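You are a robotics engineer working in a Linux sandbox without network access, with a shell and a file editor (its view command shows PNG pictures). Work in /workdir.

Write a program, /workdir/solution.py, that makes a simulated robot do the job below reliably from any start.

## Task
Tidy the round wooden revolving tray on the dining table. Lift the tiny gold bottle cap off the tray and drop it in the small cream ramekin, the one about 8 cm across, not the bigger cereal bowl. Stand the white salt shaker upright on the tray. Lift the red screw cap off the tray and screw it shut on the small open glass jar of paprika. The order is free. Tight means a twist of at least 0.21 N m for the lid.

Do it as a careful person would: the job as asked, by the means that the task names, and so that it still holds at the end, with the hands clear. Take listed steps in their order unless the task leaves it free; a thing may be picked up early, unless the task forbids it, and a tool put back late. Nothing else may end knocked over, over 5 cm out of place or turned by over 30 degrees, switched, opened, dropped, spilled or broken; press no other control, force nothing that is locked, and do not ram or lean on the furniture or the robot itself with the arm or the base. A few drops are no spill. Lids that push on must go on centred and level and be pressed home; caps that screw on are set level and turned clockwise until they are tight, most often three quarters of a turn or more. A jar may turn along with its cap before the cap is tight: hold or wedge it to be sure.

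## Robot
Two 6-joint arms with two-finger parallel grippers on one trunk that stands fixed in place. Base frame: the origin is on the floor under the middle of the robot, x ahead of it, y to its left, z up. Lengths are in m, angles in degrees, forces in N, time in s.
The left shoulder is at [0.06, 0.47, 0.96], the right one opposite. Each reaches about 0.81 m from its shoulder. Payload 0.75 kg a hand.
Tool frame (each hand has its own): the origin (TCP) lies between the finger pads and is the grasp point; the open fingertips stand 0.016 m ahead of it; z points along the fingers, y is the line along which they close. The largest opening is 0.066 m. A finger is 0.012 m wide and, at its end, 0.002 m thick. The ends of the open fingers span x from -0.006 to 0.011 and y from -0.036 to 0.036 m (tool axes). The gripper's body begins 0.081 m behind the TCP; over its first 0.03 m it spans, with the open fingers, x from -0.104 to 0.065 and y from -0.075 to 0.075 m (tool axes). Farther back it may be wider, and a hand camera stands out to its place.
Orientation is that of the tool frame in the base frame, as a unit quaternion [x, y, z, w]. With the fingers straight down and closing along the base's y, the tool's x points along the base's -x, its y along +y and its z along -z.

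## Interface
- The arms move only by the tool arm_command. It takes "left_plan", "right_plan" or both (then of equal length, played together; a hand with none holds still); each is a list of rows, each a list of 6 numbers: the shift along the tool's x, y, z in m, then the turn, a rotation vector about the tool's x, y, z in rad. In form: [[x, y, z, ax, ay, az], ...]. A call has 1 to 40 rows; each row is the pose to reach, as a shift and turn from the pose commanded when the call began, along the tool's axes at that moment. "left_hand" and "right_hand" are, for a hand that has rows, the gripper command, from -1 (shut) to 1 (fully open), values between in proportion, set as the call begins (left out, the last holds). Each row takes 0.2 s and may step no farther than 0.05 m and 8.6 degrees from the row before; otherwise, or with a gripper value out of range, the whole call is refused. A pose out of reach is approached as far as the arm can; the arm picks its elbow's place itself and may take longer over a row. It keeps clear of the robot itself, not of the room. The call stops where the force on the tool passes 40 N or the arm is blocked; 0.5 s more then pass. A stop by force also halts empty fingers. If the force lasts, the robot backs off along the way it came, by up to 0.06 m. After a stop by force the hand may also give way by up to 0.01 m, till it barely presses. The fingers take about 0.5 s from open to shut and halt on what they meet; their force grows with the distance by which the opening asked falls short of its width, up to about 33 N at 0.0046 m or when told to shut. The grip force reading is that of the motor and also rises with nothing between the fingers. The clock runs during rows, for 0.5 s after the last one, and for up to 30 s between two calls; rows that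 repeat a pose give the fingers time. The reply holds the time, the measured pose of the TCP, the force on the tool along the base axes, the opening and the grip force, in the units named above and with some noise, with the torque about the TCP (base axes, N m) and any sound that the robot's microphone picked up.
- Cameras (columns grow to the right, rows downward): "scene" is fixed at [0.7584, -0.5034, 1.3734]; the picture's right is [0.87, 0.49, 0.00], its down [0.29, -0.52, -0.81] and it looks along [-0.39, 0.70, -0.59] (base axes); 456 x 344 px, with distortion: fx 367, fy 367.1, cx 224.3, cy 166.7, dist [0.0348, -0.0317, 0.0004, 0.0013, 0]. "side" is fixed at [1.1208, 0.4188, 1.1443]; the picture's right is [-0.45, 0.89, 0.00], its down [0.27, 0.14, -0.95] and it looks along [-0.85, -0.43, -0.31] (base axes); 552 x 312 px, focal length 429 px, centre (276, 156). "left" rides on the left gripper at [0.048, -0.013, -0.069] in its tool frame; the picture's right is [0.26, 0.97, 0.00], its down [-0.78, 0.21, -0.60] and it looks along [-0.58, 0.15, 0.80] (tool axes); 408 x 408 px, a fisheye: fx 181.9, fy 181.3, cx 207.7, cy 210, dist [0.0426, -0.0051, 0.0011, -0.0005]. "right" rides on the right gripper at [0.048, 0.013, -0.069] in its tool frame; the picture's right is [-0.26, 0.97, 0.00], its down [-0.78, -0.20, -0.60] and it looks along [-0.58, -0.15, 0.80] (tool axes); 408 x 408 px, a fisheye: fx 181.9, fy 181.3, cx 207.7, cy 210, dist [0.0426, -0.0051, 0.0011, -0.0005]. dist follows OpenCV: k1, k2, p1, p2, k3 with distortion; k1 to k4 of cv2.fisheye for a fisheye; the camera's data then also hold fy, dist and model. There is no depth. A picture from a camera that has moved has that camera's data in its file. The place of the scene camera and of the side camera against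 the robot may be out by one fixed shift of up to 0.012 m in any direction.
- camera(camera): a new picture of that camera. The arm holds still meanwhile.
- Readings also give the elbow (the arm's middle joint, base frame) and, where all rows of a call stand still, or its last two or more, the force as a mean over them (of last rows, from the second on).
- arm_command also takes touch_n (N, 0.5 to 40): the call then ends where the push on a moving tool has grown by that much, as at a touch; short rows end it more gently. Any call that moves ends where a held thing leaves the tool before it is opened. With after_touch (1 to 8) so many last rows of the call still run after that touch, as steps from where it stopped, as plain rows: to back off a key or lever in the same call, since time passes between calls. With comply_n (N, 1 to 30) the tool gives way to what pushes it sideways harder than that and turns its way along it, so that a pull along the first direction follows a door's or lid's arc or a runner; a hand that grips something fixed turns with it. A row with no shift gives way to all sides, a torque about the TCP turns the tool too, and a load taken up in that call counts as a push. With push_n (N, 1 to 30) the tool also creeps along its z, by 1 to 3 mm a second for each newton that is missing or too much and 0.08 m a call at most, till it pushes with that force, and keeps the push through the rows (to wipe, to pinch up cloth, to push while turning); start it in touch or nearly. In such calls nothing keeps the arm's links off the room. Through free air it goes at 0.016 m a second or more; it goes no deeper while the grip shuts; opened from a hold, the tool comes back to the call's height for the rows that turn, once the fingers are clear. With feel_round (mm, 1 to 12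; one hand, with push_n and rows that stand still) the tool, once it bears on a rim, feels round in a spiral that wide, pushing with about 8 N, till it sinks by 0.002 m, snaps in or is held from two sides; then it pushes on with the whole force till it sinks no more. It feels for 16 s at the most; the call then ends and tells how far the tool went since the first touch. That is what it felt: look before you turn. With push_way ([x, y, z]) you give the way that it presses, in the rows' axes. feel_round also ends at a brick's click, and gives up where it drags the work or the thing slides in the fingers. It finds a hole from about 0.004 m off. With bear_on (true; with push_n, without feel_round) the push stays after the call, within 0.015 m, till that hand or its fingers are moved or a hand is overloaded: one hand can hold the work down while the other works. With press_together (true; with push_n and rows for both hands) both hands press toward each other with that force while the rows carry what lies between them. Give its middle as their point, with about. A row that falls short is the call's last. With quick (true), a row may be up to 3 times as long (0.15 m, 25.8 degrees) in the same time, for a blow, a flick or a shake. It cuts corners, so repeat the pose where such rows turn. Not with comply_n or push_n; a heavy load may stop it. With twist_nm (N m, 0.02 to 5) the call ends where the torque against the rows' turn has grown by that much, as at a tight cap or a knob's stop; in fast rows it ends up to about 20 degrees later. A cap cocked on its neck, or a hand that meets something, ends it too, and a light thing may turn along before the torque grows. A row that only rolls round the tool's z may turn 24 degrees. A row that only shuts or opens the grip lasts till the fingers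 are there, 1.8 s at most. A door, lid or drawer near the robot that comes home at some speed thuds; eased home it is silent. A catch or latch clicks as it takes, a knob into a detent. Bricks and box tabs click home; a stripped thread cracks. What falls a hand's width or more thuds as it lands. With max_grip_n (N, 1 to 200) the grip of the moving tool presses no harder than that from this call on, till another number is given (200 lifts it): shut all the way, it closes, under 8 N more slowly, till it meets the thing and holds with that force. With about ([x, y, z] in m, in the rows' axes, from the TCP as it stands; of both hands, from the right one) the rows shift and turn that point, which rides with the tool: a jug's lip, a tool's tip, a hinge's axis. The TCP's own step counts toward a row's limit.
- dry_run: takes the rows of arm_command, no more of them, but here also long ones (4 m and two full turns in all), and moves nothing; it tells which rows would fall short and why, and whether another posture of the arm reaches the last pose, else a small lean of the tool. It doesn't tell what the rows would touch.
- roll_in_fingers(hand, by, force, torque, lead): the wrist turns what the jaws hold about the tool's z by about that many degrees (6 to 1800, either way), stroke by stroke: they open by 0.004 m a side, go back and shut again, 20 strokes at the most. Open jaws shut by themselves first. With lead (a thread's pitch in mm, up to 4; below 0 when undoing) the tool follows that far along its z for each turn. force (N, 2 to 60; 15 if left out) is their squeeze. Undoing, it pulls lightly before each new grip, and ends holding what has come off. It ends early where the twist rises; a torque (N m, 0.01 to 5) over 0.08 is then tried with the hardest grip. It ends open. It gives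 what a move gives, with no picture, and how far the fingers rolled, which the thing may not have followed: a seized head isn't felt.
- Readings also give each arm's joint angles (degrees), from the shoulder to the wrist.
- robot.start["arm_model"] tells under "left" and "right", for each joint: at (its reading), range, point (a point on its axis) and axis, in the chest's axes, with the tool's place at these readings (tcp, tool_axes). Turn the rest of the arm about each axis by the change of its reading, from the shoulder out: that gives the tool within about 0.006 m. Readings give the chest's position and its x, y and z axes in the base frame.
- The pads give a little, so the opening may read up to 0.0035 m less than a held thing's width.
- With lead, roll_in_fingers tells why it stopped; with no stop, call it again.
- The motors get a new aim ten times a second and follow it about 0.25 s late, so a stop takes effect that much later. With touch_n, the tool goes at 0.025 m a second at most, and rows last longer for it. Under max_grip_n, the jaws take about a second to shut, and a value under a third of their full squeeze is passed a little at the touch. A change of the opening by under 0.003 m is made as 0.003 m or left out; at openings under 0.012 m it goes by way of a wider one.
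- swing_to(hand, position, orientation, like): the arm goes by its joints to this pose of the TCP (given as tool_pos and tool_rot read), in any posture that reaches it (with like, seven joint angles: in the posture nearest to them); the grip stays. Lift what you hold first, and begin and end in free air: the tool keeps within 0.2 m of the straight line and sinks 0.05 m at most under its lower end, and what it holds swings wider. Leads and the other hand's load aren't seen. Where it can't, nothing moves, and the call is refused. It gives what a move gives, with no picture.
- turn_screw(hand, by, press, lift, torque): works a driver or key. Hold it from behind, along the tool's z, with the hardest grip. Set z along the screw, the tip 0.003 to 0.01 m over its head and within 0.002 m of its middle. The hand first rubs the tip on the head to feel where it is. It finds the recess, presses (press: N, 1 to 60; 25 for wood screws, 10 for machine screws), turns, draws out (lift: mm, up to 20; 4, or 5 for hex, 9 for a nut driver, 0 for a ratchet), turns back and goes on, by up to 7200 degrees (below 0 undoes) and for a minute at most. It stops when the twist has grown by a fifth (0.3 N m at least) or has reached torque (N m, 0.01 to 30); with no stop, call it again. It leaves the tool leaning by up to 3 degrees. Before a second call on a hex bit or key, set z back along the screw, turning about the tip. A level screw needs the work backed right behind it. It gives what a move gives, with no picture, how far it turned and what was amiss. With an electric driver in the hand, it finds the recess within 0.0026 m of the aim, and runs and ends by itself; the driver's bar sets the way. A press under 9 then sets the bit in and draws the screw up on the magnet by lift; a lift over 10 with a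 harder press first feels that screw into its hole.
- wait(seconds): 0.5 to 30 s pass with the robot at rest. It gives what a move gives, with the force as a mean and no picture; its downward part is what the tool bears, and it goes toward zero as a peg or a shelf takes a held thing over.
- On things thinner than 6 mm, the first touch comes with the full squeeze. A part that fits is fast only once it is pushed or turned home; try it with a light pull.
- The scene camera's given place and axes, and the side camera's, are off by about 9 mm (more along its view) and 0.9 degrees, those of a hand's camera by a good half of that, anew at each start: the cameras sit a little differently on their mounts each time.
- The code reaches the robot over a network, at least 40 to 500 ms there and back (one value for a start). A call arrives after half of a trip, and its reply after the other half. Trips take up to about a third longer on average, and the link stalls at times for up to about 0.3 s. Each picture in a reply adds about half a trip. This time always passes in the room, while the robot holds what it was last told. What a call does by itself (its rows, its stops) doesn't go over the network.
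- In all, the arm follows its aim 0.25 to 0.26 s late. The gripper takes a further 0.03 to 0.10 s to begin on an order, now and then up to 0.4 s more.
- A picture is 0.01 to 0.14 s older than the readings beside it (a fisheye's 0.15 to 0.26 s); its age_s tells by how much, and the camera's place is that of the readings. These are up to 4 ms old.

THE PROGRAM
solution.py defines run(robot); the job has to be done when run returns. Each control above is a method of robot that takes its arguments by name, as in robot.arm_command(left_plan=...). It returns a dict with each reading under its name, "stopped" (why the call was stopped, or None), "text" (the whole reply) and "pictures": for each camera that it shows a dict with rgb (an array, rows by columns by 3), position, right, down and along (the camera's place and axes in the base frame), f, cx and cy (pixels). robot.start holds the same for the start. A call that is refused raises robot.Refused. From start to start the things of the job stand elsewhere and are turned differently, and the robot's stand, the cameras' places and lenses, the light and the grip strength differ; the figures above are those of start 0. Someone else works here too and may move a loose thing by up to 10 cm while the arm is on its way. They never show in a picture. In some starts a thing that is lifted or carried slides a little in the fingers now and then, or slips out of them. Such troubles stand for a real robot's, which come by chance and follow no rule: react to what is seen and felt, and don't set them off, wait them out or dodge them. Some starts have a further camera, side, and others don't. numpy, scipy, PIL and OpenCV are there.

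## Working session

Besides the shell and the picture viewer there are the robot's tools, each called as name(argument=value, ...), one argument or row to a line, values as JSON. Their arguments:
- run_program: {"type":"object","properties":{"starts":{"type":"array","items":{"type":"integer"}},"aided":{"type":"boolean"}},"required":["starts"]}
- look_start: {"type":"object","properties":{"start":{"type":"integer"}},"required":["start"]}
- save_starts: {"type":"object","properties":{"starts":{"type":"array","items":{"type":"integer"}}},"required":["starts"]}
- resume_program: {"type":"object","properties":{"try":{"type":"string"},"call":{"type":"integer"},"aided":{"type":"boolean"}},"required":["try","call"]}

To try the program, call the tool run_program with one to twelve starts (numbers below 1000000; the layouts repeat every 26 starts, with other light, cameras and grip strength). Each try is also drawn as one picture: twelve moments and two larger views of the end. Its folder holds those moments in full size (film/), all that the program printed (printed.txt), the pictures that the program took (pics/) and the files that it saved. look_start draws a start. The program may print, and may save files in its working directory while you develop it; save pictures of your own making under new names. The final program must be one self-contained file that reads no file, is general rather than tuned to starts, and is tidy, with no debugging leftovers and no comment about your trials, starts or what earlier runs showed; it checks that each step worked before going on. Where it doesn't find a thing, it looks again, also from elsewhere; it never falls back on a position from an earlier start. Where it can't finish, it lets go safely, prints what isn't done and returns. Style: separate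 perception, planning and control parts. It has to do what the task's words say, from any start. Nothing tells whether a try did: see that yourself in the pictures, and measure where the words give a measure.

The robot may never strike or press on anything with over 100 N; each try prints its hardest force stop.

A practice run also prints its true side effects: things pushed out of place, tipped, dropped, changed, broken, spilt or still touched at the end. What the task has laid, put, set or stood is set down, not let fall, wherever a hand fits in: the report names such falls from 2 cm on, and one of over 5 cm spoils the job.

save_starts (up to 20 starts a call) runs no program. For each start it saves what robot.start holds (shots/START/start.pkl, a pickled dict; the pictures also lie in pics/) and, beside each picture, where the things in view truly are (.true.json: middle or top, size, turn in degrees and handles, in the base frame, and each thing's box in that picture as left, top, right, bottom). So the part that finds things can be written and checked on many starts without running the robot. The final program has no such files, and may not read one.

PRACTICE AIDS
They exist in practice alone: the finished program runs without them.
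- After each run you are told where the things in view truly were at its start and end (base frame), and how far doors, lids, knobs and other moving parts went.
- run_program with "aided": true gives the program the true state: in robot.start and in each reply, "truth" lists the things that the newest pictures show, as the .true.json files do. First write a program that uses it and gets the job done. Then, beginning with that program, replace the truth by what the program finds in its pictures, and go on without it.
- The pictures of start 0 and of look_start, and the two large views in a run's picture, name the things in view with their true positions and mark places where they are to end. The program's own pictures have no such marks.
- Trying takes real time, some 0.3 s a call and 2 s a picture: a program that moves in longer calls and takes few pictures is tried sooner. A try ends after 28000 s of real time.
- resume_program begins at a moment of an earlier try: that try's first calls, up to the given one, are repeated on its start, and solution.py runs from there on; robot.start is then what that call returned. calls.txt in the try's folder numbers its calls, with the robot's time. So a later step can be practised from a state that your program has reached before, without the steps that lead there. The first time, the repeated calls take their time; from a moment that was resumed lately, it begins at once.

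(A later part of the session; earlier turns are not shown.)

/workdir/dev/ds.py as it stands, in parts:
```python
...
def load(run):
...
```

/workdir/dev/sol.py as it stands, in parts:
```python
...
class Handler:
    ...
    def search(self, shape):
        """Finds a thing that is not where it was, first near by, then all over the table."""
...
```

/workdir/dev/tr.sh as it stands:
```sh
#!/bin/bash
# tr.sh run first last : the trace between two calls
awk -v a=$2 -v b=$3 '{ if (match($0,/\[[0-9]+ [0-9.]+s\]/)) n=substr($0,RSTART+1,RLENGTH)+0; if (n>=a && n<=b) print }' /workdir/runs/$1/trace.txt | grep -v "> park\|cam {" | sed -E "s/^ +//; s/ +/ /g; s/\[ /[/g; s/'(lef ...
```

```bash
cd /workdir; dev/tr.sh 054_start254 222 276 150 | grep -v "choose\|> stays"; cat > /tmp/tt2.py <<'E'
import pickle,sys,numpy as np
L=pickle.load(open('/workdir/runs/%s/log.pkl'%sys.argv[1],'rb'))['log']; last=None
for i in range(int(sys.argv[2]),int(sys.argv[3])+1):
    n,kw,r=L[i]; T={t['name']:t for t in r.get('truth') or []}
    s=[(k[:6],T[k].get('centre',T[k].get('top')),T[k].get('tilt'),T[k].get('yaw')) for k in sys.argv[4:] if k in T]
    if s!=last: print(i,s)
    last=s
E
python /tmp/tt2.py 054_start254 222 276 "salt shaker" "middle of the revolving tray"
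```

```text
[222 315.3s] arm9 l p[335.7 420.5 197.9] t0 y-0 l0 F[1 0 -11] T0.03 g65.6 
[223 316.4s] arm3 l p[336.2 420.2 199.7] t0 y0 l-0 F[-1 1 -10] T-0.05 g65.6 
= best_place(ramekin) -> ([336. 419. 0.] 0.598) err [2. 0.]
= look_round -> True
= cap_shows_in([336. 419. 0.]) -> True
= cap_in_ramekin -> True
> turn_tray_back()
> stand_shaker()
> look_round(tray)
[226 319.3s] arm9 l p[477.6 203.1 194.5] t-1 y0 l0 F[-19 12 -4] T-0.02 g65.6 
[227 320.7s] arm4 l p[491.1 149.2 198.6] t-0 y0 l-0 F[-23 18 -6] T-0.01 g65.6 
= best_place(tray) -> ([491. 153. 0.] 0.439) err [3. 4.]
= look_round -> True
> fetch(salt shaker 72)
> pick(salt shaker)
> approach(salt shaker)
[229 325.6s] arm13 l p[319.5 460.9 329.4] t1 y0 l-0 F[13 -1 4] T0.04 g65.6 
[230 326.8s] arm3 l p[310.3 469.3 329.3] t1 y0 l-0 F[13 -1 5] T0.03 g65.6 
[231 330.4s] arm15 r p[551.3 -121. 174. ] t42 y-35 l0 F[-12 -14 0] T-0.02 g66.0 
= best_place(salt shaker) -> ([554. -118. 0.] 0.797) err [6. 4.]
= best_side_place(salt shaker [554. -120. 0.] 0.125) -> ([550. -122. 0.] 0.484)
= approach -> Choice(57 right t45 y-35)
> straddle_tall(right salt shaker P[552.6 -118. 59.4] 0.066)
[233 332.7s] arm6 r p[524.9 -114.7 115. ] t45 y-37 l1 F[3 3 6] T-0.04 g66.0 
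= stays -> False
[235 333.8s] arm2 {h: 1.0} r p[525. -114.7 114.1] t45 y-37 l1 F[-1 -2 5] T-0.04 g66.0 
[236 335.5s] arm6 r p[496.7 -115.1 165.6] t45 y-39 l1 F[13 12 -6] T0.06 g66.0 
TROUBLE in straddle_tall(right salt shaker P[552.6 -118. 59.4] 0.066): the salt shaker is no longer before the fingers
> let_go(True)
[237 336.7s] arm3 r p[495.8 -115. 168.7] t45 y-39 l1 F[4 1 -8] T0.03 g66.0 
[238 340.1s] arm14 r p[321.3 -460.6 335.1] t3 y-2 l-0 F[4 2 -5] T-0.04 g66.0 
[239 341.3s] arm3 r p[308.5 -468.1 333.9] t1 y-0 l-0 F[10 2 5] T-0.03 g66.0 
> stand_shaker()
> look_round(tray)
[240 344.3s] arm12 l p[490.6 153.6 196.1] t-1 y0 l1 F[-22 17 -7] T-0.07 g65.6 
= best_place(tray) -> ([492. 152. 0.] 0.447) err [4. 3.]
= look_round -> True
> fetch(salt shaker 72)
> pick(salt shaker)
> approach(salt shaker)
[242 349.1s] arm13 l p[322.1 461.4 328.9] t0 y0 l-0 F[11 -2 3] T0.05 g65.6 
[243 350.3s] arm3 l p[311.5 469.3 331.2] t0 y-0 l0 F[13 -2 5] T0.00 g65.6 
[244 353.9s] arm15 r p[553. -119.4 158.5] t41 y-35 l-1 F[-12 -14 1] T-0.03 g66.0 
= best_place(salt shaker) -> ([581. -136. 0.] 0.360) err [-58. 19.]
= best_side_place(salt shaker [554. -118. 0.] 0.125) -> ([670. -166. 0.] 0.506)
> search(salt shaker)
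> look_round(salt shaker)
[246 356.0s] arm5 r p[552.2 -119.3 187.9] t41 y-35 l-2 F[0 2 -8] T0.06 g66.0 
[247 358.4s] arm9 r p[553.9 -118.8 201.5] t17 y-0 l0 F[-22 -15 -6] T-0.02 g66.0 
= best_place(salt shaker) -> ([644. -154. 0.] 0.686) err [5. 1.]
= best_side_place(salt shaker [554. -118. 0.] 0.160) -> ([678. -154. 0.] 0.529)
= look_round -> True
[249 361.9s] arm9 r p[643.4 -153.7 170.6] t42 y-15 l0 F[2 2 6] T-0.02 g66.0 
[250 363.0s] arm3 r p[642.1 -154.7 166.3] t42 y-15 l-0 F[21 14 -2] T-0.01 g66.0 
= best_place(salt shaker) -> ([643. -151. 0.] 0.828) err [4. 4.]
= best_side_place(salt shaker [644. -154. 0.] 0.125) -> ([640. -156. 0.] 0.482)
= approach -> Choice(56 right t45 y-15)
> straddle_tall(right salt shaker P[641.6 -151.3 59.4] 0.066)
[252 365.3s] arm6 r p[616.4 -158. 114.6] t45 y-16 l0 F[16 11 -5] T-0.08 g66.0 
= stays -> True
[254 366.8s] arm4 r p[623.7 -154.3 98. ] t46 y-16 l-0 F[-13 -8 5] T-0.04 g66.0 
= stays -> True
[256 368.3s] arm4 r p[633.5 -152. 78.4] t45 y-15 l0 F[-15 -9 5] T0.03 g66.0 
= stays -> True
[258 369.6s] arm3 r p[638.2 -153.3 68.1] t45 y-15 l-0 F[-14 -10 6] T-0.07 g66.0 
[259 370.7s] arm3 r p[641. -152. 59.5] t45 y-15 l0 F[-14 -8 7] T-0.07 g66.0 
[260 371.9s] arm2 {h: -1.0} r p[643.2 -152.1 60.5] t45 y-15 l0 F[-3 -3 6] T-0.07 g30.4 
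= pick -> Choice(56 right t45 y-15)
= fetch -> Choice(56 right t45 y-15)
> set_down(right [469.2 119.1 27. ])
> bring(right P[468.4 118. 87.5])
[261 373.4s] arm4 r p[641.2 -154.5 72.6] t44 y-16 l-0 F[2 2 -10] T0.02 g30.4 
[262 375.9s] arm10 r p[587.5 -37.4 121. ] t45 y-10 l0 F[-1 -1 -10] T0.01 g29.8 
[263 378.9s] arm12 r p[467.3 116.8 105. ] t45 y-0 l0 F[-17 -22 2] T0.05 g29.2 
[264 380.1s] arm3 r p[468.6 118.2 100.6] t45 y-0 l0 F[-8 -11 2] T0.05 g29.2 
> land(right P[468.4 118. 87.5])
[265 381.1s] arm2 r p[468.7 117.8 97.5] t45 y0 l-0 F[5 11 5] T0.03 g29.2 
[266 382.0s] arm2 r p[468.8 117.8 97.4] t45 y-0 l0 F[1 4 7] T0.07 g29.2 
[267 383.0s] arm2 r p[468.9 118.2 96.6] t46 y0 l-0 F[5 9 7] T0.05 g29.6 
[268 383.7s] arm1 r p[469.2 118.1 96.5] t46 y0 l-0 F[-2 -2 -2] T0.07 g29.6 
[269 385.3s] arm2 {h: 1.0} r p[469.2 118.1 96.6] t46 y0 l-0 F[-1 -1 0] T0.02 g65.6 
[270 386.9s] arm5 r p[452.5 92.2 147.5] t45 y0 l-0 F[17 22 -4] T-0.05 g65.6 
> stands(salt shaker [492. 152. 27.] 0.066)
> look_round(salt shaker)
[271 391.3s] arm19 r p[316.7 -463.7 337.8] t3 y-0 l-0 F[11 1 5] T0.00 g65.6 
[272 392.5s] arm3 r p[311.2 -471. 329. ] t0 y0 l-0 F[0 1 5] T-0.04 g65.6 
[273 395.7s] arm13 l p[468.7 121. 200.7] t-0 y-0 l0 F[-21 19 -6] T0.04 g65.6 
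= best_place(salt shaker) -> ([459. 107. 27.] 0.491) err [-14. -15.]
= best_side_place(salt shaker [468.2 119. 27. ] 0.160) -> ([480.2 138. 27. ] 0.757)
TROUBLE in look_round(salt shaker): the salt shaker has fallen over
> let_go(True)
[275 399.7s] arm14 l p[321.6 462.5 329.5] t-0 y0 l-0 F[13 -1 5] T0.03 g65.6 
[276 400.9s] arm3 l p[310.4 471.2 331.3] t0 y0 l0 F[12 -1 6] T-0.03 g65.6 
> stand_shaker()
> look_round(tray)
222 [('salt s', [0.548, -0.122, 0.791], 0, 38.0), ('middle', [0.488, 0.149, 0.777], None, 44.0)]
233 [('salt s', [0.629, -0.151, 0.791], 1, 34.0), ('middle', [0.488, 0.149, 0.777], None, 44.0)]
234 [('salt s', [0.639, -0.155, 0.791], 0, 34.0), ('middle', [0.488, 0.149, 0.777], None, 44.0)]
260 [('salt s', [0.641, -0.155, 0.792], 0, 34.0), ('middle', [0.488, 0.149, 0.777], None, 44.0)]
261 [('salt s', [0.639, -0.157, 0.804], 1, 34.0), ('middle', [0.488, 0.149, 0.777], None, 44.0)]
262 [('salt s', [0.592, -0.043, 0.832], 11, 65.0), ('middle', [0.488, 0.149, 0.777], None, 44.0)]
263 [('salt s', [0.461, 0.097, 0.824], 51, 119.0), ('middle', [0.473, 0.177, 0.777], None, 20.0)]
264 [('salt s', [0.463, 0.098, 0.82], 51, 118.0), ('middle', [0.473, 0.177, 0.777], None, 20.0)]
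265 [('salt s', [0.463, 0.098, 0.817], 51, 119.0), ('middle', [0.473, 0.177, 0.777], None, 20.0)]
266 [('salt s', [0.463, 0.098, 0.816], 51, 119.0), ('middle', [0.473, 0.177, 0.777], None, 20.0)]
267 [('salt s', [0.463, 0.098, 0.816], 52, 120.0), ('middle', [0.473, 0.177, 0.777], None, 20.0)]
268 [('salt s', [0.464, 0.098, 0.816], 52, 120.0), ('middle', [0.473, 0.177, 0.777], None, 20.0)]
269 [('salt s', [0.473, 0.122, 0.795], 95, 166.0), ('middle', [0.473, 0.177, 0.777], None, 20.0)]
```

```bash
cd /workdir; cat > /tmp/lands.py <<'E'
import glob,re,pickle,numpy as np
R=[]
for d in sorted(glob.glob('runs/0[3-5]*_start*')):
    try: tr=open(d+'/trace.txt').read().split('\n'); L=pickle.load(open(d+'/log.pkl','rb'))['log']
    except Exception: continue
    thing=None
    for i,l in enumerate(tr):
        m=re.search(r'> pick\(([a-z ]+)',l)
        if m: thing=m[1].strip()
        m=re.search(r'> land\((\w+) P\[(.*)\]',l)
        if not m or thing!='salt shaker': continue
        z0=float(m[2].split()[2]); zs=[]; c=None
        for k in tr[i+1:i+30]:
            q=re.search(r"\[(\d+) [\d.]+s\] arm(\d+) +(\{.*\})? ?[lr] p\[(.*?)\] t(-?\d+).*F\[(.*?)\]",k)
            if not q: break
            if q[3]: c=int(q[1]); break
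            zs.append(float(q[4].split()[2])-z0)
        if c is None: continue
        g=lambda c:[t for t in L[c][2].get('truth') or [] if t['name']==thing]
        a,b=g(c-1),g(c+1)
        if a and b: R.append((d[5:],c,round(zs[-1],1),a[0].get('tilt'),b[0].get('tilt'),round(1000*(a[0]['centre'][2]-b[0]['centre'][2])),len(zs)-1,zs))
print(len(R),'steps',sum(r[6] for r in R)); print('touch height',np.percentile([r[2] for r in R],[0,5,25,50,75,95,100]))
for r in R:
    if r[5]>1 or r[2]>7 or abs(r[3]-r[4])>5: print(r[:7],np.round(r[7],1))
E
python /tmp/lands.py; grep -n "def hide_hand" -A22 dev/src/c_cam.py
```

```text
133 steps 810
touch height [-1.9 -1.2 -0.5  0.9  2.7  5.9 23.4]
('032_start118', 323, 4.5, 0, 0, 3, 7) [9.2 7.5 4.2 3.7 1.2 1.  1.1 4.5]
('034_start160', 236, 1.2, 2, 0, 2, 6) [ 6.3  8.1  2.3 -0.4 -0.3 -0.1  1.2]
('034_start170', 235, 3.8, 0, 0, 3, 6) [8.6 5.  3.4 1.2 0.5 0.5 3.8]
('034_start172', 242, 23.4, 19, 0, 3, 3) [23.3 23.3 23.2 23.4]
('040_start200', 235, 4.1, 0, 0, 4, 6) [ 9.   6.9  2.4  0.4 -0.3 -0.2  4.1]
('041_start205', 253, 2.2, 0, 0, 2, 5) [7.6 6.5 0.6 0.5 0.4 2.2]
('045_start228', 315, 5.1, 1, 0, 4, 6) [10.2  6.7  7.   2.6  1.5  1.5  5.1]
('048_start1010', 276, 2.7, 1, 0, 5, 6) [ 8.8  6.7  3.7 -1.5 -1.8 -1.6  2.7]
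('051_start239', 80, 10.9, 95, 95, 13, 4) [12.8 10.2 10.9  9.5 10.9]
('052_start239', 86, 2.7, 95, 95, 4, 10) [15.5 12.6 10.  10.2  6.1  3.8  1.8 -0.8 -0.9 -1.   2.7]
('053_start242', 229, 20.6, 3, 0, 1, 3) [20.3 20.3 20.3 20.6]
('054_start254', 269, 9.0, 52, 95, 21, 3) [10.   9.9  9.1  9. ]
50:    def hide_hand(self, tool, gap, loaded):
51-        """Blanks out a hand camera's dark border, its own hand and, if loaded, a small thing between the fingers."""
52-        rays = self.bearings(np.moveaxis(np.indices(self.clear.shape)[::-1], 0, -1))
53-        self.clear[(rays[..., 2] < 0.47) | (rays @ self.pose[:3, :3].T @ tool[:3, 2] < 0.25)] = 0
54-        share = np.linspace(0, 1, 30)[:, None, None]
55-        finger = (1 - share) * self.FINGER_TIP + share * self.FINGER_ROOT + (0, gap / 2, 0)
56-        pieces = [piece * (1, mirror, 1) for piece in np.hstack([finger[:-1], finger[1:]]) for mirror in (1, -1)]
57-        if loaded:
58-            pieces.append(np.vstack([circle(height * UP, gap / 2 + 0.003) for height in (gap - 0.042, 0.018)]))
59-        for piece in pieces:
60-            corners = np.round(self.project(carry(tool, piece))).astype(np.int32)
61-            cv2.fillConvexPoly(self.clear, cv2.convexHull(corners), 0)
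62-
63-    def balance(self, gains):
64-        """Scales the colours; one that was too bright for the camera stays the brightest."""
65-        scaled = self.rgb * gains
66-        self.rgb = np.where(self.rgb > 250, scaled.max(-1, keepdims=True), scaled).clip(0, 255).astype(np.uint8)
67-
68-    def sample(self, points):
69-        """The colours seen at a grid of points, and whether each is in clear view."""
70-        columns, rows = np.moveaxis(self.project(points).astype(np.float32), -1, 0)
71-        return (cv2.remap(self.rgb, columns, rows, cv2.INTER_LINEAR),
72-                cv2.remap(self.clear, columns, rows, cv2.INTER_NEAREST).astype(np.float32))
```

```bash
cd /workdir/dev; wc -l src/*.py; cat src/a_head.py src/b_geom.py
```

```text
    28 src/a_head.py
   132 src/b_geom.py
   199 src/c_cam.py
   288 src/d_find.py
   661 src/e_plan.py
   288 src/f_ctrl.py
   679 src/g_job.py
  2275 total
"""Tidy the revolving tray: bottle cap into the ramekin, red cap onto the jar, salt shaker onto the tray.

Lengths are in metres and angles in radians. Poses are 4 x 4 matrices in the table frame: the
robot's base frame, raised so that the table top is z = 0.
"""
import contextlib
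import functools
import itertools
from collections import Counter
from typing import Callable, NamedTuple

import cv2
import numpy as np
from scipy.spatial.transform import Rotation

SIDES = ("left", "right")
UP = np.array([0.0, 0.0, 1.0])
DEG = np.pi / 180


class Trouble(Exception):
    """A step could not be done."""


class ForceStop(Trouble):
    """The robot stopped a move because of the force that it read."""


# ======================================================================================
# Geometry
# ======================================================================================

def ramp(value, nothing, full):
    return np.clip((value - nothing) / (full - nothing), 0, 1)


def unit(v):
    return v / np.maximum(np.linalg.norm(v, axis=-1, keepdims=True), 1e-12)


def wrap(angle):
    return (angle + np.pi) % (2 * np.pi) - np.pi


def turn(rotvec):
    return cv2.Rodrigues(np.asarray(rotvec, float))[0]


def rotvec_of(matrix):
    return Rotation.from_matrix(matrix).as_rotvec()


def make_pose(position, rotation=np.eye(3)):
    pose = np.eye(4)
    pose[:3, :3], pose[:3, 3] = rotation, position
    return pose


def inverse(pose):
    return make_pose(-pose[:3, :3].T @ pose[:3, 3], pose[:3, :3].T)


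def carry(pose, points):
    return np.asarray(points, float) @ pose[:3, :3].T + pose[:3, 3]


def raised(pose, height):
    return make_pose(height * UP) @ pose


def apart(first, second):
    """The distance between points as seen from above."""
    return np.linalg.norm(np.asarray(first)[..., :2] - np.asarray(second)[..., :2], axis=-1)


def heading(origin, point):
    """The direction from origin to point as seen from above."""
    return np.arctan2(point[1] - origin[1], point[0] - origin[0])


def spokes(angles):
    return np.stack([np.cos(angles), np.sin(angles), np.zeros_like(angles)], -1)


def circle(middle, radius):
    """Points on a level circle."""
    return middle + radius * spokes(np.linspace(0, 2 * np.pi, 12 + int(radius * 800), endpoint=False))


def swivel(pivot, rotvec):
    """The motion that turns by rotvec about the point pivot."""
    rotation = turn(rotvec)
    return make_pose(pivot - rotation @ pivot, rotation)


def between(start, end):
    """The shift and rotation vector, along the table frame's axes, from one pose to another."""
    return np.r_[end[:3, 3] - start[:3, 3], rotvec_of(end[:3, :3] @ start[:3, :3].T)]


def nudged(pose, step):
    return make_pose(pose[:3, 3] + step[:3], turn(step[3:]) @ pose[:3, :3])


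def from_axes(axes):
    """The rotation nearest to three rounded axes."""
    u, _, vt = np.linalg.svd(np.array(axes, float).T)
    return u @ vt


class Chain:
    """The kinematics of one arm, in the base frame."""

    def __init__(self, model, chest):
        real = [i for i, axis in enumerate(model["axis"]) if any(axis)]
        self.index = real
        self.rest = np.array(model["at"])[real] * DEG
        self.points = np.array(model["point"])[real] + chest
        self.axes = unit(np.array(model["axis"])[real])
        self.tool = make_pose(np.array(model["tcp"]) + chest, from_axes(model["tool_axes"]))
        self.shoulder = self.points[1]
        self.hand_length = np.linalg.norm(self.tool[:3, 3] - self.points[4])
        self.upper_arm, self.forearm = np.linalg.norm(np.diff(self.points[[1, 2, 4]], axis=0), axis=1)
        elbow = self.points[2] - self.shoulder
        slope = np.arctan2(elbow[2], elbow @ np.cross(self.axes[1], UP))
        self.least_slope = slope + self.rest[1] - model["range"][real[1]][1] * DEG    # of the upper arm

    def forward(self, angles):
        """The tool's pose, the joints' places and the joints' axes."""
        motion, points, axes = np.eye(4), [], []
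        for point, axis, angle in zip(self.points, self.axes, angles - self.rest):
            points.append(carry(motion, point))
            axes.append(motion[:3, :3] @ axis)
            motion = motion @ swivel(point, axis * angle)
        return motion @ self.tool, np.array(points), np.array(axes)

    def slopes(self, angles):
        """The tool's pose, and how it shifts and turns with each joint."""
        tool, points, axes = self.forward(angles)
        return tool, np.vstack([np.cross(axes, tool[:3, 3] - points).T, axes.T])

    def solve(self, pose, angles):
        """The joint angles near the given ones that bring the tool to pose."""
        for _ in range(40):
            tool, slopes = self.slopes(angles)
            error = between(tool, pose)
            if np.abs(error).max() < 1e-5:
                break
            step = np.linalg.solve(slopes.T @ slopes + 1e-5 * np.eye(6), slopes.T @ error)
            angles = angles + step / max(1.0, np.abs(step).max() / 0.3)
        return angles

    def blend(self, pose, angles):
        """The joint angles that best agree with a rounded reading of the pose and of the angles."""
        tool, slopes = self.slopes(angles)
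        weight = np.repeat([1 / 0.0001, 1 / (0.07 * DEG)], 3) ** 2
        normal = slopes.T @ (slopes * weight[:, None]) + np.eye(6) / (0.035 * DEG) ** 2
        return angles + np.linalg.solve(normal, slopes.T @ (weight * between(tool, pose)))
```

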